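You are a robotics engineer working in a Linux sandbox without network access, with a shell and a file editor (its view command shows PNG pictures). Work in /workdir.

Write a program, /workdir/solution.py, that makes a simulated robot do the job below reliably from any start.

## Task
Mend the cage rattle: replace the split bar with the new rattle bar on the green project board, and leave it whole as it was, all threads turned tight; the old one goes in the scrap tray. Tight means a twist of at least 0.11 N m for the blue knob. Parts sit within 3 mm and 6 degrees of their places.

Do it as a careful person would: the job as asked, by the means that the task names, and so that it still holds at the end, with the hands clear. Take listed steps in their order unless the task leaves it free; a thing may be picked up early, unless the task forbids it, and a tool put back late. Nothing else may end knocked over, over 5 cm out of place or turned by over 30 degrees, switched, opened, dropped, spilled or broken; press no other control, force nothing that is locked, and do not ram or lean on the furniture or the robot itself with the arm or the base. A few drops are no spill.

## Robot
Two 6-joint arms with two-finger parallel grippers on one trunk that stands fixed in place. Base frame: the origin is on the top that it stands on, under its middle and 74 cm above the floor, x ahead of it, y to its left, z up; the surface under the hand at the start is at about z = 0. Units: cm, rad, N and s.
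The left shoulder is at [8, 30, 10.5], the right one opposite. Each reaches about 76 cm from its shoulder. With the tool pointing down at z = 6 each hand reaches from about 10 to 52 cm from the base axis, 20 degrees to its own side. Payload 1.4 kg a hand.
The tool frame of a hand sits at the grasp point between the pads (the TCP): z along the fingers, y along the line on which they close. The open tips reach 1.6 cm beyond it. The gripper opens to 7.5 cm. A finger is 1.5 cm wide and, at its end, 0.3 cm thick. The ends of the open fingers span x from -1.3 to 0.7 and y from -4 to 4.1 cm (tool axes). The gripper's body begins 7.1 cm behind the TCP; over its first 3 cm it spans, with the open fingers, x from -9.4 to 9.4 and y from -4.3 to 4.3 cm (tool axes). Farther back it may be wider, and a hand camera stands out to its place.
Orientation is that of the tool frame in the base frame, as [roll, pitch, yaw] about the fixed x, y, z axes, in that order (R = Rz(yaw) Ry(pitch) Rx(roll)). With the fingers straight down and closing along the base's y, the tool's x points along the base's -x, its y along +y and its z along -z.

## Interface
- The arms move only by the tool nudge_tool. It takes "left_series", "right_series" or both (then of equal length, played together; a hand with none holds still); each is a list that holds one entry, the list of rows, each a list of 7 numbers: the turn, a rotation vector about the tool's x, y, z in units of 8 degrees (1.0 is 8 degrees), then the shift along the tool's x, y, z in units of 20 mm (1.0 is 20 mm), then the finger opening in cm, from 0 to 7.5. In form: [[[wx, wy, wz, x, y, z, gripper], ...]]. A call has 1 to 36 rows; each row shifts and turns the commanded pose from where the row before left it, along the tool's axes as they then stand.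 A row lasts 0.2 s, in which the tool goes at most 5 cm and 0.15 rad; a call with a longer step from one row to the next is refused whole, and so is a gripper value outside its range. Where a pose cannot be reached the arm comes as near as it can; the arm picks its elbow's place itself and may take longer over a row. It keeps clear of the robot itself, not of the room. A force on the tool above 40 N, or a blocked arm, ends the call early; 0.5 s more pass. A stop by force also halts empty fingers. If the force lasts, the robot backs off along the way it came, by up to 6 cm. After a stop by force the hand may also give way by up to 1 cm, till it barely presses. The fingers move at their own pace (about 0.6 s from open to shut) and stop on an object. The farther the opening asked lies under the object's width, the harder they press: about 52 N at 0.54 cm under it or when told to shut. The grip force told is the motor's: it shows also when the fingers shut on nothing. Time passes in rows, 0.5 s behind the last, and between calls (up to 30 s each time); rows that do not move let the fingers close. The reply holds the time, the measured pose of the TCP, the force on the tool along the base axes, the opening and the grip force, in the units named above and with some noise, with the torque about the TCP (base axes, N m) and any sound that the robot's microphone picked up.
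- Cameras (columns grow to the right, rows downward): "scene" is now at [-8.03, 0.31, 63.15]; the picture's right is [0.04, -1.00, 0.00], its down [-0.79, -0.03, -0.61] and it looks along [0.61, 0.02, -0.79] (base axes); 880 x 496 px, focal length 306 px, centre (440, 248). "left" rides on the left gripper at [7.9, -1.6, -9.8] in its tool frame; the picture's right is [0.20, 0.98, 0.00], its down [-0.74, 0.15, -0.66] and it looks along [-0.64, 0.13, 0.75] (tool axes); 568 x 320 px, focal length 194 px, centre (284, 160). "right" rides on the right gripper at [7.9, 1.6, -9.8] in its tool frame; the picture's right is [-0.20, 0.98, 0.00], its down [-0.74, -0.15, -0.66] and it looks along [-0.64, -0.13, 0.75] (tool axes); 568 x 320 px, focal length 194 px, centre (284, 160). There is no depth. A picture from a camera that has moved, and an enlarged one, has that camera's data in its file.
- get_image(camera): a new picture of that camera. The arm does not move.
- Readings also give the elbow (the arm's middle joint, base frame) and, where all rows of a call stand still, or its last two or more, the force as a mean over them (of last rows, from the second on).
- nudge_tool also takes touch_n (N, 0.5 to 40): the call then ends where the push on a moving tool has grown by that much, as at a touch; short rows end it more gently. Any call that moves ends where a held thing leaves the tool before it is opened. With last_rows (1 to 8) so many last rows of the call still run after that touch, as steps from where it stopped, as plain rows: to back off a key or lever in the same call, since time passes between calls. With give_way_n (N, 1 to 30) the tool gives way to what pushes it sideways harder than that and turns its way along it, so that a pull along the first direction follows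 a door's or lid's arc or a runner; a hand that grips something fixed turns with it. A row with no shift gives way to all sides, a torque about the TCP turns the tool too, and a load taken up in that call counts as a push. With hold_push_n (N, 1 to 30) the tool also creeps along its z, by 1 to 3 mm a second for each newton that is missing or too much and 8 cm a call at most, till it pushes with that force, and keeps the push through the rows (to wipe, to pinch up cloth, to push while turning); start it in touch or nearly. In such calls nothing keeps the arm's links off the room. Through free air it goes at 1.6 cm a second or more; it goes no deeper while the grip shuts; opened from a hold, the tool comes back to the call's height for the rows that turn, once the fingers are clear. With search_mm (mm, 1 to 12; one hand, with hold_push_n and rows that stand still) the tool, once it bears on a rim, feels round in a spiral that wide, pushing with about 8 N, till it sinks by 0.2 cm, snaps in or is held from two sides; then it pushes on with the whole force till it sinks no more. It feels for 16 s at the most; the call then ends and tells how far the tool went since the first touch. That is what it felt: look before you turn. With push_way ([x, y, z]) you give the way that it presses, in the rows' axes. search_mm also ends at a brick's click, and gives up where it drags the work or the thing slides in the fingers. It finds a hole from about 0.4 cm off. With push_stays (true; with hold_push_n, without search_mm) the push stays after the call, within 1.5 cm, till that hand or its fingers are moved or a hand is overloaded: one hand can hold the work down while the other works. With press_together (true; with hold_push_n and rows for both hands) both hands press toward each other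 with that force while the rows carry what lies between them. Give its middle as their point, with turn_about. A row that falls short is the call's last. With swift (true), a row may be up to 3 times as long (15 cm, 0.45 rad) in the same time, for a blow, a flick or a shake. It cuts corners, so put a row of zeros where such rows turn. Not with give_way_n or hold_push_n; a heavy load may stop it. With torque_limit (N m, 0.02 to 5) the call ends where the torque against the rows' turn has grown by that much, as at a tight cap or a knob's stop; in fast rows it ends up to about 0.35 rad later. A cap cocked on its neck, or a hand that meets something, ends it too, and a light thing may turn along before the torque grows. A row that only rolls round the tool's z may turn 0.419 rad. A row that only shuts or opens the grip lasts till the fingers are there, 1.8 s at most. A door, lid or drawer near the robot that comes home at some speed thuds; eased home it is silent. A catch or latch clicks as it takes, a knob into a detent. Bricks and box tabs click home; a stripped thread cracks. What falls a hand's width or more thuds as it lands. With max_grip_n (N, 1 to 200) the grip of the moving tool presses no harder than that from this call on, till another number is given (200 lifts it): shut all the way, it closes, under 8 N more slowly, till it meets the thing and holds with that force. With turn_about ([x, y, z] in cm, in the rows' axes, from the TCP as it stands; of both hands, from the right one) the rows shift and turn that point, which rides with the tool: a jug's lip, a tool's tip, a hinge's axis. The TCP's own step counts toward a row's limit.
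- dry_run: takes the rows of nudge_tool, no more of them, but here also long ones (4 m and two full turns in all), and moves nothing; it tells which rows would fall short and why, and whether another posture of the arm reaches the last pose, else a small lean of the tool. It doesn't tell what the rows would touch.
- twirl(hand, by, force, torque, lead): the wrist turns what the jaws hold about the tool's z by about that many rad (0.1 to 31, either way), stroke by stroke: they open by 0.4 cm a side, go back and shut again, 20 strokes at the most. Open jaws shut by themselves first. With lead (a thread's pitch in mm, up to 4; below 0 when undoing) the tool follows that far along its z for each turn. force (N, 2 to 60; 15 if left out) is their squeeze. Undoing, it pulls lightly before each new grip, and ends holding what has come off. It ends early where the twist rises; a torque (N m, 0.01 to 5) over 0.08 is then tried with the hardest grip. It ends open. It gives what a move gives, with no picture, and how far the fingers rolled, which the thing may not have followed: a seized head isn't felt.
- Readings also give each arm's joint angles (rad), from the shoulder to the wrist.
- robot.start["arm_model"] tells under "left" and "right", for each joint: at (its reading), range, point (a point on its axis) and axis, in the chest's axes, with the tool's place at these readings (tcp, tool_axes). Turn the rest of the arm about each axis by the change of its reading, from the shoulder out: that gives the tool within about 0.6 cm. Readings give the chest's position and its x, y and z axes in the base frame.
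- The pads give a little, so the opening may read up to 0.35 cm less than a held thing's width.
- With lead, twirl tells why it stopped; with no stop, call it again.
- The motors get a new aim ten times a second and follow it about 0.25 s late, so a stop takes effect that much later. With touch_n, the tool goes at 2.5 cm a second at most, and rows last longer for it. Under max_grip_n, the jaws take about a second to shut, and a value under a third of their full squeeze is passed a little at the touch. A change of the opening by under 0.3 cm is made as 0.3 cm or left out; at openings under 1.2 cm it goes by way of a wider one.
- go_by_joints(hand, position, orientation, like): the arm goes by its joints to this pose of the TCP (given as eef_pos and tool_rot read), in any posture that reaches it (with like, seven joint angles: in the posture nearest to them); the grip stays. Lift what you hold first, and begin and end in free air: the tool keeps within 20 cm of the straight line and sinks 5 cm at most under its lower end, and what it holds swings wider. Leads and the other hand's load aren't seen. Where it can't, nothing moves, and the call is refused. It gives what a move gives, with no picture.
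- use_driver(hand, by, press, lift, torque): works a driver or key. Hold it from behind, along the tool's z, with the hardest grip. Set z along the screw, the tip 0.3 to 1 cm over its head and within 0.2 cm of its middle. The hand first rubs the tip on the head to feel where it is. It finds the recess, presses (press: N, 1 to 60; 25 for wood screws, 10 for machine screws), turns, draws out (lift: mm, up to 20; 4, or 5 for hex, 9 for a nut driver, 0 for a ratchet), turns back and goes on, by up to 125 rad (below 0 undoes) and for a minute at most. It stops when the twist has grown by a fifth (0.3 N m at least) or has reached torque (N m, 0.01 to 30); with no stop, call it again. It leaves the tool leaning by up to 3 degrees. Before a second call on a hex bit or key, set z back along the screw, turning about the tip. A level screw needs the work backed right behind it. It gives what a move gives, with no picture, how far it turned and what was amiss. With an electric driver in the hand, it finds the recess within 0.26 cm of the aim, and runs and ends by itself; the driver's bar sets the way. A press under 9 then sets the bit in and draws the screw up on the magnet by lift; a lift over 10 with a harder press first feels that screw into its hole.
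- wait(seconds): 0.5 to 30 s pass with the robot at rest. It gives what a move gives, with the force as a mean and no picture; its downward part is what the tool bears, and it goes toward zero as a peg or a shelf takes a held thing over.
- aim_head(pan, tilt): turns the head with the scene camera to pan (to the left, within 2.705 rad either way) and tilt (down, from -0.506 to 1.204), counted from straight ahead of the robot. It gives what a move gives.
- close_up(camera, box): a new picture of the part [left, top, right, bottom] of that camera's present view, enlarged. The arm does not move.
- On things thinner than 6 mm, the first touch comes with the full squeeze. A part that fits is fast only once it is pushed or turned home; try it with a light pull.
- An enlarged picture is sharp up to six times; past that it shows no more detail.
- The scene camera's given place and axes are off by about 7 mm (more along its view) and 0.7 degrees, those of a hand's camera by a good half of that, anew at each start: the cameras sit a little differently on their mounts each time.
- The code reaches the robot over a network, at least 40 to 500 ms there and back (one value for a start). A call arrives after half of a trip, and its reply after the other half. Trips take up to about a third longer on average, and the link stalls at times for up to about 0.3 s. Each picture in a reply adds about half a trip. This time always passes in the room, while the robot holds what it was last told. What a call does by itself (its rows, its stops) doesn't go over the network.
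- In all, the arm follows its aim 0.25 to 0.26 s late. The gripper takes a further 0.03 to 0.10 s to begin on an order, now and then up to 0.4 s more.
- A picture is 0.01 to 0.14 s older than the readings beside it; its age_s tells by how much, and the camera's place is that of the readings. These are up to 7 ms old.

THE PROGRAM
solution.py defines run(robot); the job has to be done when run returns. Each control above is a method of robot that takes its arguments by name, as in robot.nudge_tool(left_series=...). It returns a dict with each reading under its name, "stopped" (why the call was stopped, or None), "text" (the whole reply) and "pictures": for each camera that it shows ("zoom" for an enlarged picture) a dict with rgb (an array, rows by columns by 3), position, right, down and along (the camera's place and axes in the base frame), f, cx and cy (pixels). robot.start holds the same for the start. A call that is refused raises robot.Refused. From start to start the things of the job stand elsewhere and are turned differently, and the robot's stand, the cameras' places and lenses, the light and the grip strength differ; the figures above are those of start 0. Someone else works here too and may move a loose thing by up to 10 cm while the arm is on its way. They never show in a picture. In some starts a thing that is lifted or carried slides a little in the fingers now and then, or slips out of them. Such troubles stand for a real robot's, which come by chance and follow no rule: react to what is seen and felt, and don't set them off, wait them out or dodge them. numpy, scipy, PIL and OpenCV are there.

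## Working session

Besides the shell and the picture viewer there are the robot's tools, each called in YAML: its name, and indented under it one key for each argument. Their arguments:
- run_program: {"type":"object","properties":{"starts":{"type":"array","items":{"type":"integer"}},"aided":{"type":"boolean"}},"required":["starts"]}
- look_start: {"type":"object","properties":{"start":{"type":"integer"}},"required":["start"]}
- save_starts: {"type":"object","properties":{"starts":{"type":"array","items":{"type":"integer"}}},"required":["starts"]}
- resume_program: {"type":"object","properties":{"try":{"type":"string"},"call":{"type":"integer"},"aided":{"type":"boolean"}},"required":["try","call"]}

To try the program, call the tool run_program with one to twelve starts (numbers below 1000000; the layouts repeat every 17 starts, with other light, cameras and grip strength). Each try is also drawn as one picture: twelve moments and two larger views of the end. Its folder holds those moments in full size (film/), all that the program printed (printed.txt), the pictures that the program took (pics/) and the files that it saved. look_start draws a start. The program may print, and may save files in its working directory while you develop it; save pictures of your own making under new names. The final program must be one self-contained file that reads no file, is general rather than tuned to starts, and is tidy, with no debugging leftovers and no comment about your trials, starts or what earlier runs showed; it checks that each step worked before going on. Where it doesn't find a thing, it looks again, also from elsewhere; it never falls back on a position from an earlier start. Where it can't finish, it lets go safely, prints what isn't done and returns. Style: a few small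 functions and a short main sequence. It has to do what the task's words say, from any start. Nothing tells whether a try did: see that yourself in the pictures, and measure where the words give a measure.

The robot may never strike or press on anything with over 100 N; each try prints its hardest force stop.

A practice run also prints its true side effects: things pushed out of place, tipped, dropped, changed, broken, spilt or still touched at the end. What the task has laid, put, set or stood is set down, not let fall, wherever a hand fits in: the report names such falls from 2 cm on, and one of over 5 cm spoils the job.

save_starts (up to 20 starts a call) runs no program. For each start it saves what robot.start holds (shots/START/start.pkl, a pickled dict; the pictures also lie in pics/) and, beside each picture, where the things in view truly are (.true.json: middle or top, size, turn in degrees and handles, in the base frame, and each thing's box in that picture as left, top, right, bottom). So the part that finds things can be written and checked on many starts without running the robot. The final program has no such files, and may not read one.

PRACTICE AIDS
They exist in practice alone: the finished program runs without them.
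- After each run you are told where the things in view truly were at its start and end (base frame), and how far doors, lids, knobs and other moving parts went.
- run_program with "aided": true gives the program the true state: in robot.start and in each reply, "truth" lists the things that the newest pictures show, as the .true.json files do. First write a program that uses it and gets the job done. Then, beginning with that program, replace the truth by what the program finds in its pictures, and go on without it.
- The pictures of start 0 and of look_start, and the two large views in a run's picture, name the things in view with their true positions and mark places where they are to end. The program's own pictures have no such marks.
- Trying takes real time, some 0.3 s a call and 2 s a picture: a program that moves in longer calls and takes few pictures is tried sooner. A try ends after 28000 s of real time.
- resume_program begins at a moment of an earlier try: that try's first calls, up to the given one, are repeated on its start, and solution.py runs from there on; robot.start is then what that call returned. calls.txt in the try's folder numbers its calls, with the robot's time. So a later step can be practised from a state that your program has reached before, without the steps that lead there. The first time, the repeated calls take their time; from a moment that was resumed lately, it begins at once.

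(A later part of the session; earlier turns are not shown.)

```bash
cd /workdir && cat dev/job.py dev/dbg.py dev/build.sh dev/rec.py
```

```text
# ---------------------------------------------------------------- handling

# How a thing is held: where on it the pads close, how far beyond the TCP, the opening, its width and the squeeze.
Grasp = collections.namedtuple("Grasp", "height depth opening width squeeze")
KNOB_GRASP, TOP_GRASP = Grasp(1.05, 0.95, 4.4, 2.65, 40), Grasp(2.2, 1.1, 4.6, 3.0, 30)
BAR_GRASP, LYING_BAR_GRASP = Grasp(6.3, 0.6, 2.4, 0.95, 25), Grasp(6.3, 1.45, 2.4, 0.95, 25)
IN_HAND, AT_KNOWN_HEIGHT = (0.3, 0.3, 0.3, 0.06, 0.06, 0.06), (0.3, 0.3, 0, 0.06, 0.06, 0.06)
HOLD_FORCE = -22 * UP
ENOUGH_TWIST, AMPLE_TWIST = 0.15, 0.2


def grasp_of(thing):
    return {"knob": KNOB_GRASP, "top": TOP_GRASP}.get(thing.name, LYING_BAR_GRASP if thing.tilt > 1 else BAR_GRASP)


def grasp_poses(thing, yaw, lean, lower=0.0):
    """The hand over a thing and round it, that much lower on it than usual."""
    grasp = grasp_of(thing)
    tcp, axes = pinching(thing.point((grasp.height - lower) * UP), grasp.depth, yaw, lean)
    return [(tcp + 3.5 * UP, axes), (tcp, axes)]


def shut_on(arm, thing):
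    grasp = grasp_of(thing)
    arm.fingers(0, max_grip_n=grasp.squeeze)
    if abs(arm.width - grasp.width) > 0.4:
        arm.fingers(grasp.opening)
        raise Trouble(f"the {arm.hand} hand did not get hold of the {thing.name}")


def take(bench, arm, key, plan):
    """Shuts the hand on a thing, in the pose that plan picks, and draws it up."""
    arm.opening = grasp_of(bench.thing(key)).opening
    tcp, axes = bench.approach(arm, key, plan)[-1]
    thing, depth = bench.thing(key), grasp_of(bench.thing(key)).depth
    pinch = (tcp + depth * axes[:, 2] - thing.place) @ thing.axes[:, 2] * UP
    for above in (1.3, 0.0):
        arm.go([(bench.thing(key).point(pinch) - depth * axes[:, 2] + above * UP, axes)], step=1.0)
        bench.refresh(key, bench.look(arm), (0.3, 0.3, 0, 0, 0, 0))
        arm.nudge(arm.tcp + depth * arm.axes[:, 2], bench.thing(key).point(pinch) + above * UP, 0.1 + 0.1 * above)
    shut_on(arm, bench.thing(key))
    arm.hold(bench.forget(key))
    draw_up(bench, arm)


def draw_up(bench, arm):
    """Lifts the load straight up till it is clear of its hole or of the post."""
    load, bar = arm.load, "bar" in arm.load.name
    on_post = not bar and flat(load.place - bench.foot.place) < 1.5
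    rise = bench.foot.place[2] + POST_END + 0.7 - load.place[2] if on_post else 2.2 if bar else 1.0
    if rise > 0 and not arm.slide(load.place + rise * UP, stride=0.5):
        raise Trouble(f"the {load.name} does not come off")


def pick_up(bench, arm, key, leans, best_yaw=None):
    """Takes a thing from above, after standing it up if it has fallen over. The first of the leans is preferred."""
    def plan():
        thing = bench.thing(key)
        if thing.tilt > 0.1:
            raise Trouble(f"the {key} has fallen over")
        facing = arm.facing(thing.place)
        options = [(0.1 * abs(yaw - facing) + 0.3 * abs(lean - leans[0]) + (0.4 * abs(wrap(yaw - best_yaw)) if best_yaw else 0),
                    grasp_poses(thing, yaw, lean)) for yaw in facing + np.arange(-1.65, 1.66, 0.15) for lean in leans]
        return bench.choose(arm, options, grasp_of(thing).opening, key)

    take(bench, arm, key, plan)


def pick_up_fallen(bench, key):
    """Takes a thing that has fallen over, the fingers leaning toward its lower end if they can; gives the arm that holds it."""
    def plan():
        thing, options = bench.thing(key), {}
        ways = [thing] + [thing.posed(thing.point(BAR_LENGTH * UP), thing.axes @ turn([np.pi, 0, 0]))] * ("bar" in key)
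        for way, lower in itertools.product(ways, (0, 0.9, 1.8) if "bar" in key else (0,)):
            yaws = np.arange(0, 6.28, 0.3) if way.tilt > 2.6 else bearing(way.axes[:, 2]) + np.array([0, np.pi])
            for yaw, lean in itertools.product(yaws, (0.65, 0.5, 0.3, 0.1, -0.1)):
                poses = grasp_poses(way, yaw, lean, lower)
                askew = np.arccos(-poses[0][1][:, 2] @ way.axes[:, 2])
                options[id(poses)] = way, (0.8 * askew + 0.1 * lower + 0.05 * abs(wrap(yaw - arm.facing(way.place))), poses)
        poses = bench.choose(arm, [option for _, option in options.values()], grasp_of(thing).opening, key)
        bench.note(key, options[id(poses)][0])
        return poses

    for arm in sorted((bench.left, bench.right), key=lambda arm: flat(bench.thing(key).place - arm.base)):
        try:
            plan()
        except Trouble:
            continue
        take(bench, arm, key, plan)
        return arm
    raise Trouble(f"neither hand can get at the fallen {key}")


def check_load(bench, arm, views, freedom=IN_HAND):
    """Measures how the thing sits in the hand; it may have slid or swung between the pads."""
    before, pads = arm.load, arm.tcp + arm.axes[:, 2]
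    if arm.width < 0.5:
        raise Trouble(f"the {before.name} has slipped out of the {arm.hand} hand")
    views = [view for view in views if abs(before.axes[:, 2] @ unit(before.middle - view.eye)) < 0.92]
    if not views:
        return False
    thing, share = fit(before, views, freedom, bench.others())
    for angle, sag in itertools.product((0, -0.15, 0.15, -0.3, 0.3), (0, 0.6)) if share < 0.55 else ():
        swing = turn(angle * arm.axes[:, 1])
        other, better = fit(before.posed(pads + swing @ (before.place - pads) - sag * UP, swing @ before.axes),
                            views, IN_HAND, bench.others())
        thing, share = (other, better) if better > share + 0.12 else (thing, share)
    LOG('  load', thing.name, thing.place, 'd', thing.place - before.place, 'axis', np.degrees(thing.axes[:2, 2]), 'share %.2f' % share)
    if share > 0.3:
        arm.hold(thing)
    return share > 0.3


def righted(arm):
    """Tool axes that have the load upright, or as nearly so as leaves it lower than the gripper."""
    load = arm.load
    spin = load.tilt * unit(np.cross(load.axes[:, 2] - (load.tilt > 2.6) * arm.axes[:, 2], UP) + 1e-9)
    turned = (turn(share * spin) @ arm.axes for share in np.arange(1, 0, -0.02))
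    skin = hand_points(0)[hand_points(0)[:, 2] < -3]
    return next((axes for axes in turned if (skin @ axes[2]).min() > (arm.grip.corners @ axes[2]).min() + 0.8), arm.axes)


def let_go(arm, rise):
    thing, arm.grip = arm.load, None
    arm.fingers(grasp_of(thing).opening)
    arm.go([(arm.tcp + rise * UP, arm.axes)], step=1.0)


def on_floor(arm, spot, axes):
    """Where the TCP is when the load, with the tool turned so, rests on that spot."""
    corners = arm.grip.corners @ axes.T
    return spot - corners[corners[:, 2] < corners[:, 2].min() + 0.05].mean(0) * UP - at(corners.mean(0), 0)


def park(bench, arm, distance):
    """Stands the load on a free spot of the board, about that far from the rattle, near the hand that needs it next."""
    name, cylinders, options, upright = arm.load.name, bench.obstacles(arm), [], righted(arm)
    user = bench.right if name == "split bar" else bench.left
    radius, yaw = (3.7 if name == "top" else 1.5), yaw_of(upright)
    for spot in patch(bench.board.centre, BOARD_HALF[1], 2.0):
        if (bench.board.holds(spot, radius + 0.7) and flat(spot - user.base) > 23
                and clearance(np.array([spot + UP]), cylinders) > radius + 3):
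            for swing in np.arange(-2, 2.01, 0.5):
                axes = turn((arm.facing(spot) + swing - yaw) * UP) @ upright
                inward = (axes @ arm.grip.axes[:, 2]) @ heading(user.facing(spot))
                cost = 0.05 * (abs(flat(spot - bench.foot.place) - distance) + 0.8 * flat(spot - user.base) + abs(swing)) + 0.3 * inward
                options.append((cost, [(on_floor(arm, spot, axes) + z * UP, axes) for z in (1.5, 0, 4)]))
    bench.travel(arm, *bench.choose(arm, options, grasp_of(arm.load).opening + 1.5)[0])
    check_load(bench, arm, bench.look(arm))
    axes = righted(arm)
    tcp = on_floor(arm, at(arm.load.middle, BOARD_Z), axes)
    arm.go([(tcp + 0.5 * UP, axes)], step=1.0)
    arm.slide(tcp + axes @ arm.grip.place - 0.15 * UP, stride=0.2, force=6)
    load = arm.load
    T(bench.robot, 'parked')
    bench.note(name, load.posed(at(load.place, BOARD_Z), turn(load.yaw * UP)))
    let_go(arm, 4.0)
    if load.tilt > 0.4 or not bench.refresh(name, bench.look(arm), least=0.6):
        bench.examine(name)


# ---------------------------------------------------------------- holding the foot down

def fingertip_radius(bench):
    return flat(bench.right.tcp + 1.6 * bench.right.axes[:, 2] - bench.foot.place)


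def holds_foot(bench):
    return bench.right.reading("contact_force")[2] > 10 and fingertip_radius(bench) < 3.2


def hold_foot(bench):
    """The right hand's shut fingers bear on the foot, between two bars."""
    def plan():
        options = []
        for socket in SOCKETS:
            inward = bearing(bench.foot.axes @ socket)
            for slant, aside, roll in itertools.product((0, -0.3, 0.3), (0, -0.2, 0.2), (1, -1)):
                tip = bench.foot.place + turn(inward * UP) @ [-2.5, aside, FOOT_TOP + 0.8]
                axes = pointing_down(inward + slant, 0.85) @ turn(roll * np.pi / 2 * UP)
                cost = 0.3 * abs(wrap(inward + slant - 1.25)) + 0.3 * abs(slant)
                options.append((cost + 0.05 * (axes[2, 1] < 0), [(tip - back * axes[:, 2], axes) for back in (7, 4, 1.6)]))
        return bench.choose(arm, options, 0.0)

    arm = bench.right
    if holds_foot(bench):
        return
    bench.rest(bench.left)
    arm.fingers(0, max_grip_n=40)
    _, near, there = bench.approach(arm, "rattle", plan)
    arm.go([near])
    bench.look(arm)
    arm.go([there], step=1.0)
    arm.nudge(arm.tcp, there[0], 0.12)
    arm.go([(there[0] - 0.9 * UP, there[1])], step=0.3)
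    arm.press(HOLD_FORCE, 1.6)
    bench.refresh("rattle", bench.look(arm))
    LOG('HOLD', fingertip_radius(bench), arm.reading("contact_force"))
    if not holds_foot(bench):
        raise Trouble("the right hand finds no hold on the foot")


def release_foot(bench):
    arm = bench.right
    if arm.opening == 0 and arm.grip is None and fingertip_radius(bench) < 8:
        arm.go([(arm.tcp + 1.4 * UP, arm.axes), (arm.tcp + 1.4 * UP - 7 * arm.axes[:, 2], arm.axes)], step=1.0)


# ---------------------------------------------------------------- turning the knob

def knob_arc(bench):
    """The widest stroke round the knob that the left hand can make, as poses counterclockwise from the knob's place."""
    place = bench.foot.point(KNOB_SEAT * UP)
    options = [(-half + 0.7 * lean + 0.1 * abs(middle),
                [pinching(place + KNOB_GRASP.height * UP, KNOB_GRASP.depth, bench.left.facing(place) + middle + yaw, lean)
                 for yaw in np.linspace(-half, half, 5)])
               for half in (1.05, 0.9, 0.7, 0.5) for lean in (0.3, 0.4, 0.5, 0.6) for middle in (0, -0.3, 0.3)]
    return [(tcp - place, axes) for tcp, axes in bench.choose(bench.left, options, KNOB_GRASP.opening, "knob")]


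def sweep_of(arc):
    return wrap(yaw_of(arc[-1][1]) - yaw_of(arc[0][1]))


def round_knob(bench, arc):
    return [(bench.thing("knob").place + offset, axes) for offset, axes in arc]


def reach_knob(bench, sense):
    """Brings the open left hand round the knob; gives the arc of a stroke, counterclockwise if sense is 1."""
    def plan():
        arc[:] = knob_arc(bench)[::sense]
        tcp, axes = round_knob(bench, arc)[0]
        return [(tcp + 3.5 * UP, axes), (tcp, axes)]

    arc, bench.left.opening = [], KNOB_GRASP.opening
    bench.left.go(bench.approach(bench.left, "knob", plan)[1:], step=1.0)
    bench.look(bench.left)
    return arc


def watch_knob(bench):
    """How high the knob stands over its seat."""
    for _ in range(2):
        views = bench.look(bench.left, bench.right)
        if bench.refresh("rattle", views) and bench.refresh("knob", views, (0, 0, 0.3, 0, 0, 0), 0.5):
            LOG('RISE', round(fingertip_radius(bench), 2), round(bench.mounted["knob"].place[2] - KNOB_SEAT, 3))
            T(bench.robot, 'stroke', KN)
            if not holds_foot(bench):
                raise Trouble("the right hand has lost its hold on the foot")
            return bench.mounted["knob"].place[2] - KNOB_SEAT
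    raise Trouble("the knob is not on the rattle")


def grip_knob(bench, arc):
    bench.left.nudge(bench.left.tcp, round_knob(bench, arc)[0][0], 0.2, tries=2)
    shut_on(bench.left, KNOB)
    bench.left.hold(bench.thing("knob"))


def twist(arm, angle, bear=0.0, **options):
    """Turns the load about its upright axis, aiming bear cm too low; tells why the turn stopped early, if it did."""
    centre, turns = arm.load.place, [turn(share * angle * UP) for share in (0, 0.25, 0.5, 0.75, 1)]
    return arm.follow([(centre + rotation @ (arm.tcp - centre) - bear * UP, rotation @ arm.axes) for rotation in turns],
                      rest=1, **options)


def snug(arm, twists):
    """Bears on the knob and turns it on in short steps; gives by how much the twist (N m) exceeds that of free running."""
    arm.go([(arm.tcp - 0.45 * UP, arm.axes)])
    centre, tcp, axes = arm.load.place, arm.tcp, arm.axes
    for step in range(1, 9):
        rotation = turn(-0.1 * step * UP)
        arm.go([(centre + rotation @ (tcp - centre), rotation @ axes)], rest=3)
        twists.append(arm.reading("moment")[2])
        excess = np.mean(twists[-2:]) - np.clip(np.median(twists), 0.04, 0.1)
        LOG('SNUG', arm.reading("moment")[2], round(excess, 2))
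        if excess > AMPLE_TWIST and step > 1:
            break
    return excess


def stroke_back(bench, arc):
    arm = bench.left
    arm.grip = None
    arm.fingers(KNOB_GRASP.opening)
    arm.go([pose for pose in round_knob(bench, arc)[::-1]
            if np.trace(pose[1].T @ arc[0][1]) > np.trace(arm.axes.T @ arc[0][1]) + 0.02 or pose[1] is arc[0][1]])


def knob_is_free(bench):
    """Pulls lightly on the gripped knob and looks whether a gap opens between it and the top."""
    arm, start = bench.left, bench.left.load.place
    arm.slide(start + 0.5 * UP, stride=0.25, force=5)
    views = bench.look(arm, bench.right)
    knob, _ = fit(arm.load, views, (0.4, 0.4, 0.4, 0.06, 0.06, 0), [bench.rattle("knob")])
    top, _ = fit(bench.thing("top"), views, (0.4, 0.4, 0.3, 0.06, 0.06, 0), [bench.rattle("knob", "top"), knob])
    gap = (knob.place - top.place) @ top.axes[:, 2] - (KNOB_SEAT - TOP_SEAT)
    LOG('GAP', round(gap, 2), knob.place, top.place, np.degrees(top.axes[:2, 2]), arm.load.place)
    if gap > 0.8:
        bench.mounted.pop("knob", None)
        arm.hold(knob)
        return True
    arm.slide(at(arm.load.place, start[2]), force=8)
    return False


def unscrew(bench):
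    """Turns the knob off the post; the left hand is left holding it."""
    arc = reach_knob(bench, 1)
    for _ in range(int(70 / sweep_of(arc))):
        rise = watch_knob(bench)
        grip_knob(bench, arc)
        if twist(bench.left, sweep_of(arc), bear=0.3 * (rise < 0.45)):
            break
        if rise > 0.48 and knob_is_free(bench):
            return draw_up(bench, bench.left)
< truncated lines 320-433 >
...UP, stride=0.25)
        sight_load(bench, arm)
        if arm.load.tilt < lean and (yaw is None or abs(wrap(arm.load.yaw - bench.foot.yaw - yaw)) < 0.03):
            break
    arm.slide(bench.foot.point(seat) + height * UP, stride=0.2)
    arm.nudge(arm.load.place, at(bench.foot.point(seat), arm.load.place[2]), 0.08, tries=5)


def goes_down(bench, arm, seat, height=0.0):
    """Lowers the load till it bears on something; True if it has then come down to that height over its seat."""
    arm.slide(bench.foot.point(seat) + (height - 0.15) * UP, stride=0.25, force=6)
    sight_load(bench, arm, AT_KNOWN_HEIGHT)
    LOG('HOME', arm.load.place - bench.foot.point(seat))
    T(bench.robot, 'home')
    if np.linalg.norm(arm.load.place - bench.foot.point(seat) - height * UP) < 0.4:
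        return True
    arm.slide(at(arm.load.place, bench.foot.point(seat)[2] + 1.6))
    return False


def over_post(bench, arm, yaw):
    """Threads the top over the post's end."""
    seat, clear = TOP_SEAT * UP, POST_END - TOP_SEAT
    for _ in range(4):
        aim_load(bench, arm, seat, clear + 0.2, yaw)
        if arm.slide(bench.foot.point(seat) + 2.3 * UP, force=6):
            return
        arm.slide(at(arm.load.place, bench.foot.point(seat)[2] + clear + 0.6))
    raise Trouble("the top does not go over the post")


def start_knob(bench):
    """Sets the knob on the post and turns it till its thread has caught; gives the arc of the strokes."""
    arm, seat, arc = bench.left, KNOB_SEAT * UP, knob_arc(bench)[::-1]
    pick_up(bench, arm, "knob", [np.arccos(-arc[0][1][2, 2])])
    for _ in range(4):
        bench.travel(arm, bench.foot.point(seat) + arc[0][0] + 2.0 * UP, arc[0][1])
        aim_load(bench, arm, seat, 0.95, lean=0.06)
        if goes_down(bench, arm, seat, 0.5):
            bench.mounted["knob"] = KNOB.posed(seat + 0.55 * UP)
            twist(arm, sweep_of(arc))
            if not knob_is_free(bench):
                stroke_back(bench, arc)
                return arc
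            draw_up(bench, arm)
    raise Trouble("the knob does not catch its thread")


# ---------------------------------------------------------------- the steps of the job

def survey(bench):
    """find the things on the board"""
    for arm in (bench.left, bench.right):
        for yaw in (0.6, 0.2, 1.0):
            side, arm.opening = np.sign(arm.base[1]), 7.5
            arm.go([(arm.base + [27, side, 15], pointing_down(yaw * side))])
            if arm.find_fingers():
                break
        else:
            raise Trouble(f"the {arm.hand} camera does not see its fingers")
    bench.find_board()
    bench.find("rattle", [bench.rattle()])
    bench.find("tray", TRAY_POSES)
    bench.note("block", BLOCK.posed(bench.find("new bar", [SPARE_BAR]).place))


def put_aside(bench, key, distance):
    if flat(bench.thing(key).place - bench.foot.place) < 7:
        pick_up(bench, bench.left, key, (0.3, 0.45, 0.6))
        park(bench, bench.left, distance)


def take_knob_off(bench):
    """take the knob off"""
    if "knob" in bench.mounted:
        hold_foot(bench)
        unscrew(bench)
        park(bench, bench.left, 22)
    put_aside(bench, "knob", 22)


def take_top_off(bench):
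    """take the top off"""
    put_aside(bench, "top", 11)


def scrap_split_bar(bench):
    """lay the split bar in the scrap tray"""
    arm = bench.right
    bench.rest(bench.left)
    release_foot(bench)
    if bench.gap is None:
        bench.gap = spot_split_bar(bench)
        bench.mounted["split bar"] = bench.mounted.pop(bench.gap).named("split bar")
    if scrapped(bench):
        return
    pick_up(bench, arm, "split bar", (0.75, 0.6, 0.45, 0.3, 0.15))
    if flat(arm.load.place - bench.foot.place) < 4:
        bench.travel(arm, arm.tcp + 3.5 * outward(bench), arm.axes, margin=0.5)
    check_load(bench, arm, bench.look(arm))
    lay_in_tray(bench, arm)
    bench.note("split bar", arm.load)
    let_go(arm, 7.0)
    bench.rest(arm)
    bench.find("split bar", resting(BAR, [np.pi / 2], 0.17))
    if not scrapped(bench):
        raise Trouble("the split bar is not in the tray")


def fit_new_bar(bench):
    """stand the new bar in the free socket"""
    arm, seat, across = bench.left, SOCKETS[bench.gap], bearing(outward(bench)) + np.pi / 2
    bench.watch(bench.right, bench.foot.point(seat), [across, across + np.pi])
    pick_up(bench, arm, "new bar", (0.3, 0.15, 0.4))
    arm.grip = BAR.named("new bar").posed(arm.grip.place, arm.grip.axes)
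    tcp, axes = bench.choose(arm, placing_options(bench, arm, seat, np.arange(0, 6.28, 0.1), 2.3), BAR_GRASP.opening)[0]
    bench.travel(arm, tcp + 3.5 * outward(bench), axes)
    for _ in range(4):
        aim_load(bench, arm, seat, 1.2)
        if goes_down(bench, arm, seat):
            bench.mounted[bench.gap] = SEATED_BAR.posed(seat)
            return let_go(arm, 3.5)
    raise Trouble("the new bar does not go into its socket")


def put_top_back(bench):
    """put the top back"""
    arm, seat = bench.left, TOP_SEAT * UP
    hold_foot(bench)
    pick_up(bench, arm, "top", (0.3, 0.45, 0.6), arm.facing(bench.foot.place) + bench.thing("top").yaw - bench.foot.yaw)
    options = [(cost + 0.5 * (k > 0), poses) for k in range(5)
               for cost, poses in placing_options(bench, arm, seat, [k * 2 * np.pi / 5], POST_END - TOP_SEAT + 0.8)]
    tcp, axes = bench.choose(arm, options, TOP_GRASP.opening)[0]
    yaw = bearing((axes @ arm.grip.axes)[:, 0]) - bench.foot.yaw
    bench.travel(arm, tcp, axes)
    over_post(bench, arm, yaw)
    for change in np.radians([0, 7, -7, 14, -14, 21, -21, 28, -28, 35]):
        aim_load(bench, arm, seat, 1.3, yaw + change)
        if goes_down(bench, arm, seat):
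            bench.mounted["top"] = TOP.posed(seat)
            return let_go(arm, 3.5)
    raise Trouble("the top does not go down on the bars")


def put_knob_back(bench):
    """screw the knob on tight"""
    hold_foot(bench)
    screw_down(bench, reach_knob(bench, -1) if "knob" in bench.mounted else start_knob(bench))


def finish(bench):
    """take the hands clear and see that the rattle stands whole"""
    bench.rest(bench.left)
    release_foot(bench)
    bench.rest(bench.right)
    bench.find("rattle")


STEPS = [survey, take_knob_off, take_top_off, scrap_split_bar, fit_new_bar, put_top_back, put_knob_back, finish]


# ---------------------------------------------------------------- mishaps

def clear_hands(bench):
    """Takes both hands off the work, with what they still carry."""
    for arm in (bench.left, bench.right):
        if arm.grip is None:
            continue
        if arm.grip.name in bench.mounted:
            let_go(arm, 0.5)
        elif arm.width < 0.5:
            bench.lost.append(arm.grip.name)
            let_go(arm, 0.5)
        elif flat(arm.load.place - bench.foot.place) < 4 and arm.load.place[2] < bench.foot.place[2] + POST_END:
            draw_up(bench, arm)
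    bench.rest(bench.left)
    release_foot(bench)
    bench.rest(bench.right)


def put_down(bench):
    """Takes the hands clear, looks anew where everything is and sets down what they carry."""
    clear_hands(bench)
    bench.overview()
    for key in ["rattle"] + [key for key in bench.loose if key != "block"]:
        bench.find(key)
    for arm in (bench.left, bench.right):
        if arm.grip is not None:
            park(bench, arm, 15)
            bench.rest(arm)


def recover(bench):
    """After a mishap: finds what was dropped and stands up what has fallen over; a knob on its head takes two turns."""
    put_down(bench)
    bench.lost += ["knob"] * ("knob" in bench.loose and "top" in bench.mounted)
    while bench.lost:
        bench.examine(bench.lost[0])
        bench.lost.pop(0)
    for key, _ in itertools.product(RESTING, range(3)):
        if key in bench.loose and bench.loose[key].tilt > 0.1 and not (key == "split bar" and scrapped(bench)):
            arm = pick_up_fallen(bench, key)
            park(bench, arm, 15)
            bench.rest(arm)


def run(robot):
    robot = Counting(robot)  # dbg
    bench, steps, mishaps, upset = Bench(robot), list(STEPS), 0, False
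    bench, steps, upset = DEBUG(robot, bench, steps)  # dbg
    while steps and mishaps < 8:
        try:
            if upset and steps[0] is not survey:
                recover(bench)
            upset = False
            steps[0](bench)
            steps.pop(0)
            DONE(bench, steps)  # dbg
        except (Trouble, robot.Refused) as trouble:
            print(f"While trying to {steps[0].__doc__}: {trouble}.")
            LOG('TROUBLE', steps[0].__name__, trouble); T(robot, 'trouble'); SAVE(robot, f'trouble{mishaps}', bench)
            mishaps, upset = mishaps + 1, True
    if steps:
        try:
            put_down(bench)
        except (Trouble, robot.Refused) as trouble:
            print(f"While letting go: {trouble}.")
        print("Not done: " + "; ".join(step.__doc__ for step in steps) + ".")
    else:
        print("The rattle is mended, its knob is tight and the split bar lies in the scrap tray.")

np.set_printoptions(precision=2, suppress=True, linewidth=250)
def LOG(*a):
    with open('log.txt','a') as f: print(*a,file=f)
def TRACE(s,options):
    r=s.reply
    extra=[l[:400] for l in r['text'].split('\n') if not l.startswith(('left_','right_','chest','head','t:')) and 'joints allow' not in l]
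    A=s.axes
    LOG(s.hand[0],'t',r.get('t'),'p',s.tcp,'yaw %.0f'%np.degrees(bearing(A[:,1])-np.pi/2),'z',A[:2,2],'F',s.reading('contact_force'),'M',s.reading('moment'),'w',s.width,s.reading('finger_force'),{k:v for k,v in options.items() if k!='push_way'} or '',r['stopped'] or '',extra or '','oF',r[('right' if s.hand=='left' else 'left')+'_contact_force'])
def TRUTH(robot,tag=''):
    r=robot.get_image(camera='scene')
    out={}
    for t in r.get('truth',[]):
        if t['name'] in('pink t-shirt','rattle scrap','green project board'): continue
        out.setdefault(t['name'],[]).append(t)
    LOG('TRUTH',tag,'; '.join(f"{t['name'].replace('rattle ','')} {t['centre']} y{t['yaw']:.0f} t{t['tilt']}" for v in out.values() for t in v))
    return out
import pickle, base64, io
RESUME=None
class Counting:
    def __init__(s,robot,n=0):
        s._r=robot;s.n=n;s.start=robot.start;s.Refused=robot.Refused
    def __getattr__(s,k):
        f=getattr(s._r,k)
        def g(**kw):
            s.n+=1
            return f(**kw)
        return g
def SAVE(robot,name,state):
    class P(pickle.Pickler):
        def persistent_id(s,o):
            if o is robot: return 'robot'
            if isinstance(o,type) and globals().get(o.__name__) is o: return 'cls:'+o.__name__
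            if isinstance(o,np.ndarray) and o.ndim==3 and o.dtype==np.uint8: return ('img',o.shape)
            if o is FOOT: return 'cls:FOOT'
            if isinstance(o,dict) and 'pictures' in o: o['pictures']={}
    with open(f'ck_{name}.pkl','wb') as f: P(f).dump((robot.n,state))
    LOG('CHECKPOINT',name,robot.n)
def LOAD(robot):
    class U(pickle.Unpickler):
        def persistent_load(s,k): return robot if k=='robot' else (np.zeros(k[1],np.uint8) if k[0]=='img' else k[1]) if isinstance(k,tuple) else globals()[k[4:]]
    robot.n,state=U(io.BytesIO(base64.b64decode(RESUME))).load()
    return state
def T(robot,tag='',names=None):
    r=robot.get_image(camera='scene')
    ts=[t for t in r.get('truth',[]) if names is None and t['name'] not in('pink t-shirt','rattle scrap','green project board') or names and t['name'] in names]
    b=[t for t in r.get('truth',[]) if t['name']=='green project board']
    off=BENCH[0].board.centre-at(b[0]['centre'],0.8) if b and BENCH else 0
    LOG('TRUTH',tag,'; '.join(f"{t['name'].replace('rattle ','')} {np.array(t['centre'])+off} y{t['yaw']:.0f} t{t['tilt']}" for t in ts))
    return {t['name']:t for t in ts}
BENCH=[]
KN = ('blue knob', 'rattle top', 'rattle foot')
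PATCH=None; DROPS=[]; STOP=None; UPSET=False; DUMPS=[]
def DUMP(key,views,others,spot,bench):
    DUMPS.append(1)
    t=T(bench.robot,'examined',('blue knob','split bar','rattle bar','rattle top') if 0 else None)
    with open(f'dump{len(DUMPS)}.pkl','wb') as f: pickle.dump(dict(key=key,views=[(v.rgb,v.f,v.middle,v.eye,v.axes) for v in views],others=[(o.name,o.parts,o.place,o.axes) for o in others],spot=spot,truth=t,board=(bench.board.centre,bench.board.axes)),f)
def DEBUG(robot,bench,steps):
    global STEPS
    if RESUME:
        bench=LOAD(robot); steps=steps[getattr(bench,'done',0):]
        bench.left.other,bench.right.other=bench.right,bench.left
        bench.lost=list(bench.lost)
        bench.left.reply.update(robot.start)
    if PATCH: PATCH(bench)
    if STOP: steps=steps[:STOP]
    BENCH.append(bench)
    plain=Bench.travel
    def travel(self,arm,tcp,axes,margin=1.1):
        if not(DROPS and arm.grip is not None and arm.grip.name==DROPS[0][0]): return plain(self,arm,tcp,axes,margin)
        name,where,lean,yaw,speed=DROPS.pop(0)
        A=turn(yaw*UP)@arm.axes@turn([0,-lean,0])
        plain(self,arm,self.foot.place+np.array(where,float)-A@arm.grip.place,A)
        v=A.T@np.array(speed,float)*0.1
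        arm.play([[0,0,0,*v,0]]*2+[[0,0,0,*v,5]]*3+[[0]*6+[5]]*3)
        arm.play([[0,0,0,*(A.T@UP),5]]*2); arm.fingers(0); arm.aimed=arm.angles
        raise Trouble('debug drop')
    Bench.travel=travel
    return bench,steps,UPSET
def DONE(bench,steps):
    bench.done=getattr(bench,'done',0)+1; name=STEPS[bench.done-1].__name__
    T(bench.robot,name); SAVE(bench.robot,name,bench)
#!/bin/bash
# build.sh [checkpoint] [python snippet]
cd /workdir/dev; cat core.py see.py bench.py dbg.py job.py > ../solution.py
if [ -n "$1" ]; then echo "RESUME='$(base64 -w0 ../runs/$1)'" >> ../solution.py; fi
echo "$2" >> ../solution.py
python3 -m py_compile ../solution.py; python3 -m pyflakes ../solution.py 2>/dev/null | head
import re,sys,glob
run=sys.argv[1] if len(sys.argv)>1 and sys.argv[1] else sorted(glob.glob('/workdir/runs/*_start*'))[-1].split('/')[-1]
name=sys.argv[2] if len(sys.argv)>2 else 'bar'
print('==',run)
for l in open(f'/workdir/runs/{run}/log.txt'):
    l=re.sub(r' +',' ',l.rstrip()).replace('[ ','[').replace(' ]',']').replace('np.float64','').replace('array','')
    if l.startswith(('TRUTH examined','TRUTH parked','TRUTH trouble')):
        items=re.findall(r'([a-z ]+) \[([^]]*)\] y(-?\d+) t(\d+)',l.split(' ',2)[2])
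        foot=[[float(x) for x in p.split()] for n,p,y,t in items if n.strip()=='foot']
        def loose(n,p,t):
            q=[float(x) for x in p.split()]
            return not(n.strip()=='bar' and foot and ((q[0]-foot[0][0])**2+(q[1]-foot[0][1])**2)**.5<3 and int(t)<5)
        print(' '.join(l.split(' ')[:2]),'; '.join(f'{n.strip()} [{p}] y{y} t{t}' for n,p,y,t in items if (name in n or 'foot' in n) and loose(n,p,t)))
    elif l.startswith('choose'):
        if 'None' not in l or len(l)>150: print(l[:120])
    elif l.startswith(('examine','TROUBLE',' load','CHECKPOINT','HOME')) or l.startswith('find') and ' 0 [' not in l: print(l[:170])
```

```bash
cd /workdir && sed -n 318,436p dev/job.py; tail -c 300 solution.py
```

```text
        if rise > 0.48 and knob_is_free(bench):
            return draw_up(bench, bench.left)
        stroke_back(bench, arc)
    raise Trouble("the knob does not come loose")


def screw_down(bench, arc):
    """Runs the knob down in long strokes, then tightens it in short steps till the twist is ample or drags the foot along."""
    arm, twists, close, rise = bench.left, [0.07] * 4, False, watch_knob(bench)
    for _ in range(int(80 / -sweep_of(arc))):
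        yaw, excess = bench.foot.yaw, 0.0
        grip_knob(bench, arc)
        if close or rise < 0.06:
            excess = snug(arm, twists)
        elif twist(arm, sweep_of(arc), bear=0.3, torque_limit=0.25 if rise < 0.12 else 0.6):
            close = rise < 0.12
            bench.right.press(HOLD_FORCE, 1.6)
        stroke_back(bench, arc)
        rise = watch_knob(bench)
        if rise < 0.12 and excess > (ENOUGH_TWIST if wrap(yaw - bench.foot.yaw) > 0.08 else AMPLE_TWIST):
            return arm.go([(arm.tcp + 3.5 * UP, arm.axes)], step=1.0)
    raise Trouble("the knob does not get tight")


# ---------------------------------------------------------------- the split bar

def cracks(bench, view):
    """For each bar of the rattle: how many spots of it look pale or dark rather than orange, and how many are seen."""
    insets = np.array([0.12, 0.25, 0.38, 0.5]) * view.scale(bench.foot.place)
    spots = [np.vstack([view.pixels(points) - inset * normals for inset in insets])
             for key in range(len(SOCKETS)) for _, points, normals in bench.thing(key).outline(view, bench.others(key))]
    level = 0.45 * np.nanmedian(sample(tone(view, "orange"), np.vstack(spots)))
    cracked = np.float32((tone(view, "orange") < level) & (view.rgb[..., 0] > view.rgb[..., 1]))
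    return np.array([[np.nansum(sample(cracked, pixels)), len(pixels)] for pixels in spots])


def spot_split_bar(bench):
    """The socket of the one bar that is not plain orange all along."""
    counts, middle = np.zeros((len(SOCKETS), 2)), 4 * UP
    for swing in (0.0, 0.6, -0.6, 0.3):
        bench.watch(bench.right, bench.foot.place, [bench.right.facing(bench.foot.place) + 0.9 + swing])
        for view in bench.look(bench.right):
            view = bench.right.close_up(view, bench.foot.place + middle, 13 * view.scale(bench.foot.place))
            if bench.refresh("rattle", [view], least=0.5):
                counts += cracks(bench, view)
                break
        else:
            bench.find("rattle")
            counts = cracks(bench, bench.scene(bench.foot.place + middle, 17))
        shares = counts[:, 0] / np.maximum(counts[:, 1], 100)
        LOG('DULL', 100 * shares, counts[:, 1])
        if shares.max() > 3 * np.sort(shares)[-2] + 0.025:
            return int(np.argmax(shares))
    raise Trouble("the split bar cannot be told from the others")


def outward(bench):
    return unit(at(bench.foot.axes @ SOCKETS[bench.gap], 0))


def scrapped(bench):
    bar = bench.thing("split bar")
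    return bar.tilt > 1.4 and bench.in_tray(bar.point([UP, (BAR_LENGTH - 1) * UP])).all()


def lay_in_tray(bench, arm):
    """Rests the upright bar's lower end in the tray and lets it swing down between the loosened fingers."""
    def plan():
        tray, options = bench.thing("tray").place, []
        for swing, lean in itertools.product(np.arange(-1.2, 1.3, 0.3), (0.1, 0.25, 0.4, 0.55)):
            yaw = arm.facing(tray) + swing
            axes, end = pointing_down(yaw, lean), tray - 4 * heading(yaw) + (TRAY_FLOOR + 0.25) * UP
            slope = np.arccos((axes @ arm.grip.axes)[2, 2])
            arc = [(end + (BAR_GRASP.height - 0.1) * (np.sin(angle) * heading(yaw) + np.cos(angle) * UP)
                    - BAR_GRASP.depth * axes[:, 2], axes) for angle in np.linspace(slope, 1.39, 6)[1:]]
            first = end - axes @ arm.grip.place
            options.append((lean + 0.1 * abs(swing), [(first + 3 * UP, axes), (first, axes)] + arc))
        return bench.choose(arm, options, BAR_GRASP.opening, "tray")

    _, first, *arc = bench.approach(arm, "tray", plan)
    arm.go([(first[0] + 0.6 * UP, first[1])], step=1.0)
    arm.slide(arm.load.place + first[0] - arm.tcp, force=5)
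    arm.fingers(0, max_grip_n=5)
    arm.go(arc, step=0.6)
    T(bench.robot, 'laid', ('split bar', 'scrap tray'))


# ---------------------------------------------------------------- putting parts on the rattle

def placing_options(bench, arm, seat, yaws, hover):
    """Poses that have the load upright on a seat of the rattle, at these turns against the foot."""
    options = []
    for yaw in yaws:
        axes = bench.foot.axes @ turn(yaw * UP) @ arm.grip.axes.T
        tcp = bench.foot.point(seat) - axes @ arm.grip.place
        swing = wrap(yaw_of(axes) - arm.facing(tcp))
        options += [(0.1 * abs(swing), [(tcp + hover * UP, axes), (tcp, axes)])] * int(abs(swing) < 1.9)
    return options


def sight_load(bench, arm, freedom=IN_HAND):
    """Measures the rattle and the load with both hands' cameras."""
    views = bench.look(arm, bench.right)
    if not bench.refresh("rattle", views):
        raise Trouble("the rattle is not where it was")
    if not check_load(bench, arm, views, freedom):
        raise Trouble(f"the {arm.grip.name} is not to be seen in the hand")


def aim_load(bench, arm, seat, height, yaw=None, lean=0.03):
    """Brings the load down to stand that high over a seat, at this turn against the foot, upright within lean."""
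    sight_load(bench, arm)
    for _ in range(3):
        axes = turn((bench.foot.yaw + yaw) * UP) @ arm.grip.axes.T if yaw is not None else righted(arm) if arm.load.tilt > lean / 2 else arm.axes
        arm.go([(bench.foot.point(seat) + (height + 1.0) * UP - axes @ arm.grip.place, axes)], step=1.0)
        arm.slide(bench.foot.point(seat) + (height + 0.4) * UP, stride=0.25)
        sight_load(bench, arm)
        if arm.load.tilt < lean and (yaw is None or abs(wrap(arm.load.yaw - bench.foot.yaw - yaw)) < 0.03):
            break
ABLAIWUagoBAACHlFKUKEsBSwOFlGoSAQAAiUMYv17TVYp5AcCY0wRGb2T5v5qZmZmZmdk/lHSUYmpXAQAAai8CAAB1YksEjAljbHM6VGhpbmeUUSmBlH2UKGpEAQAAaoYCAABqRgEAAGqHAgAAalABAABqBQEAAGoIAQAASwCFlGoKAQAAh5RSlChLAUsDhZRqEgEAAIlDGMFHGiT2suo/+lIBTfaKBMCamZmZmZnZP5R0lGJqVwEAAGovAgAAdWJ1jARkb25llEsEdWKGlC4='
UPSET=True; STOP=1
```

resume_program:
  try: "045_start1"
  call: 304
  aided: true

```text
start 1: the program ran to its end; ended at 779 s after 115 calls; force stops 0; side effects: none; picture: runs/046_start1/film.png
truly, at the start (base frame, cm): rattle bar middle [31.3, -1.4, 4.8], turned 90.0 degrees; rattle bar middle [31.3, -4.6, 4.8], turned 90.0 degrees; rattle bar middle [33.5, 10.0, 4.4], turned 90.0 degrees; rattle top middle [33.5, -3.0, 8.7], turned 90.0 degrees; blue knob middle [33.5, -3.0, 11.1], turned 90.0 degrees; rattle scrap top [33.5, -17.5, 1.2], turned 90.0 degrees; scrap tray middle [33.5, -17.5, 1.9], turned 90.0 degrees; pink t-shirt middle [18.9, 45.7, 3.2], its own corners (two of the hem, then the upper outer ends) [[29.1, 48.4, 0.2], [20.2, 49.9, 0.1], [11.6, 52.9, 0.3], [22.7, 36.4, 0.1]], the middle of its top edge [9.3, 42.3, 0.9], 23% lying open; rattle foot middle [33.5, -3.0, 5.7], turned 90.0 degrees; green project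 board middle [33.5, -3.0, 1.2], turned 90.0 degrees
truly, at the end (base frame, cm): red rattle ring middle [34.1, -3.0, 3.0], turned 92.0 degrees; yellow rattle ring middle [34.1, -3.0, 4.5], turned 92.0 degrees; rattle bar middle [34.9, -0.4, 4.8], turned 93.0 degrees; rattle bar middle [31.9, -1.5, 4.8], turned 98.0 degrees; rattle bar middle [32.0, -4.6, 4.8], turned 97.0 degrees; rattle bar middle [35.0, -5.5, 4.8], turned 103.0 degrees; rattle bar middle [36.9, -2.9, 4.8], turned 116.0 degrees; rattle top middle [26.2, 5.1, 2.1], turned 138.0 degrees; blue knob middle [23.8, 15.1, 1.9], turned 39.0 degrees; split bar middle [33.3, -18.0, 1.7], turned 113.0 degrees; rattle scrap top [33.8, -17.6, 1.2], turned 90.0 degrees; rattle foot middle [34.1, -3.0, 5.7], turned 92.0 degrees; green project board middle [33.8, -3.1, 1.2], turned 90.0 degrees; scrap tray middle [33.8, -17.6, 1.9], turned 90.0 degrees
The rattle is mended, its knob is tight and the split bar lies in the scrap tray.
```

```bash
cd /workdir && python3 dev/rec.py | tail -40
```

```text
== 046_start1
examine new bar (20, 29) 3 [54.08 -18.31 0.53] [-0.63 -0.78 0.01] 1.0 0.97
TRUTH examined bar [54.08 -18.21 0.5] y141 t90; split bar [33.18 -18.31 1.7] y113 t90; foot [33.78 -3.21 5.7] y94 t0
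choose right new bar (4.13, 0.93, (0.77)) [(([51.85, -21.1 , 5.19]), 51, (0.65)), (([51.85, -21.1 , 1.69]), 51, (0.65))]
choose right new bar (4.13, 0.93, (0.77)) [(([51.85, -21.1 , 5.19]), 51, (0.65)), (([51.85, -21.1 , 1.69]), 51, (0.65))]
choose right None (3.64, 0.18, (1.71)) [(([40.13, 11.66, 9.28]), -63, (0.91)), (([40.13, 11.66, 7.78]), -63, (0.91)), ((
TRUTH parked bar [39.78 12.49 4.3] y101 t0; split bar [33.18 -18.31 1.7] y113 t90; foot [33.78 -3.21 5.7] y94 t0
choose left new bar (3.55, 0.49, (0.0)) [(([39.67, 12.54, 11.17]), -27, (0.3)), (([39.67, 12.54, 7.67]), -27, (0.3))]
 load new bar [39.86 -2.93 3.64] d [-0.02 -0.1 -0.03] axis [-0.33 0.29] share 0.80
 load new bar [36.73 -2.95 2.77] d [-0.05 0.04 0.] axis [-0.38 -0.22] share 0.76
 load new bar [36.76 -3.32 2.18] d [0.03 -0.02 0.] axis [-1.04 0.48] share 0.77
HOME [0.21 -0.22 0.98]
 load new bar [36.61 -3.18 2.47] d [-0.08 -0. -0.02] axis [-0.81 0.35] share 0.72
 load new bar [36.7 -3.16 2.83] d [0.06 0.04 0.03] axis [-0.6 0.53] share 0.76
 load new bar [36.8 -3.27 1.21] d [-0.01 -0.01 0.] axis [-1.21 0.64] share 0.66
HOME [0.03 0.03 0.01]
CHECKPOINT fit_new_bar 419
```

```bash
cd /workdir && dev/build.sh && cat dev/show.sh dev/snug.py dev/tight.py dev/tail.sh
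```

```text
#!/bin/bash
# show.sh run-folder [pattern] [width]
grep -E "${2:-^(find|choose|GAP|TRUTH|CHECK|DULL|HOME|  load|TROUBLE|TIGHT)}" /workdir/runs/$1/log.txt | sed -E 's/  */ /g; s/np.float64//g; s/array//g; s/(red|yellow) ring [^;]*; //g' | cut -c1-${3:-330}
import re,sys
for run in sys.argv[1:]:
    L=open(f'/workdir/runs/{run}/log.txt').read().split('\n')
    out=[];cur='';F=''
    for l in L:
        l=re.sub(r' +',' ',l).replace('[ ','[')
        if l.startswith('l t'): F=re.search(r'F \[([^]]*)\]',l)[1].split()[2]
        if l.startswith('RISE'): cur="R"+l.split()[-1]+" r"+l.split()[-2]
        if l.startswith('TRUTH stroke'):
            g=lambda n:re.search(n+r' \[([^]]*)\] y(-?\d+) t(\d+)',l)
            k,t,f=g('knob'),g('top'),g('foot')
            if k and t and f: cur+=f' k{(int(k[2])-int(f[2]))%360} top{(int(t[2])-int(f[2])+36)%72-36} foot{f[2]}'
            out.append(cur)
        if l.startswith('SNUG'): out[-1]+=f' {l.split()[1]}({round(float(F))})'
    print('==',run); print('\n'.join(o for o in out[-int(14):] if '(' in o or o is out[-1]))
import re,sys
L=open(f'/workdir/runs/{sys.argv[1]}/log.txt').read().split('\n')
last=''
for l in L:
    l=re.sub(r' +',' ',l)
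    if l.startswith('l t'): last=re.sub(r' z \[[^]]*\]| w 2.*| w 4.*','',l)
    if l.startswith('RISE'): print(l)
    if l.startswith(('TRUTH turn','TRUTH back')):
        g=lambda n:re.search(n+r' \[([^]]*)\] y(-?\d+) t(\d+)',l)
        k,t,f=g('knob'),g('top'),g('foot')
        if k and t and f: print(l[6:10],last[4:],'| knob',(int(k[2])-int(f[2]))%360,'top',int(t[2])-int(f[2]),'foot',f[1][:11],f[2],'t',f[3])
#!/bin/bash
# tail.sh run from-pattern [width]
sed -n "/$2/,\$p" /workdir/runs/$1/log.txt | grep -v -E "^      lag|register|^      (slide|nudge)" | sed -E 's/  */ /g; s/np.float64//g; s/array//g; s/(red|yellow) ring [^;]*; //g; s/(scrap tray|split bar) [^;]*(; )?//g' | cut -c1-${3:-260}
```

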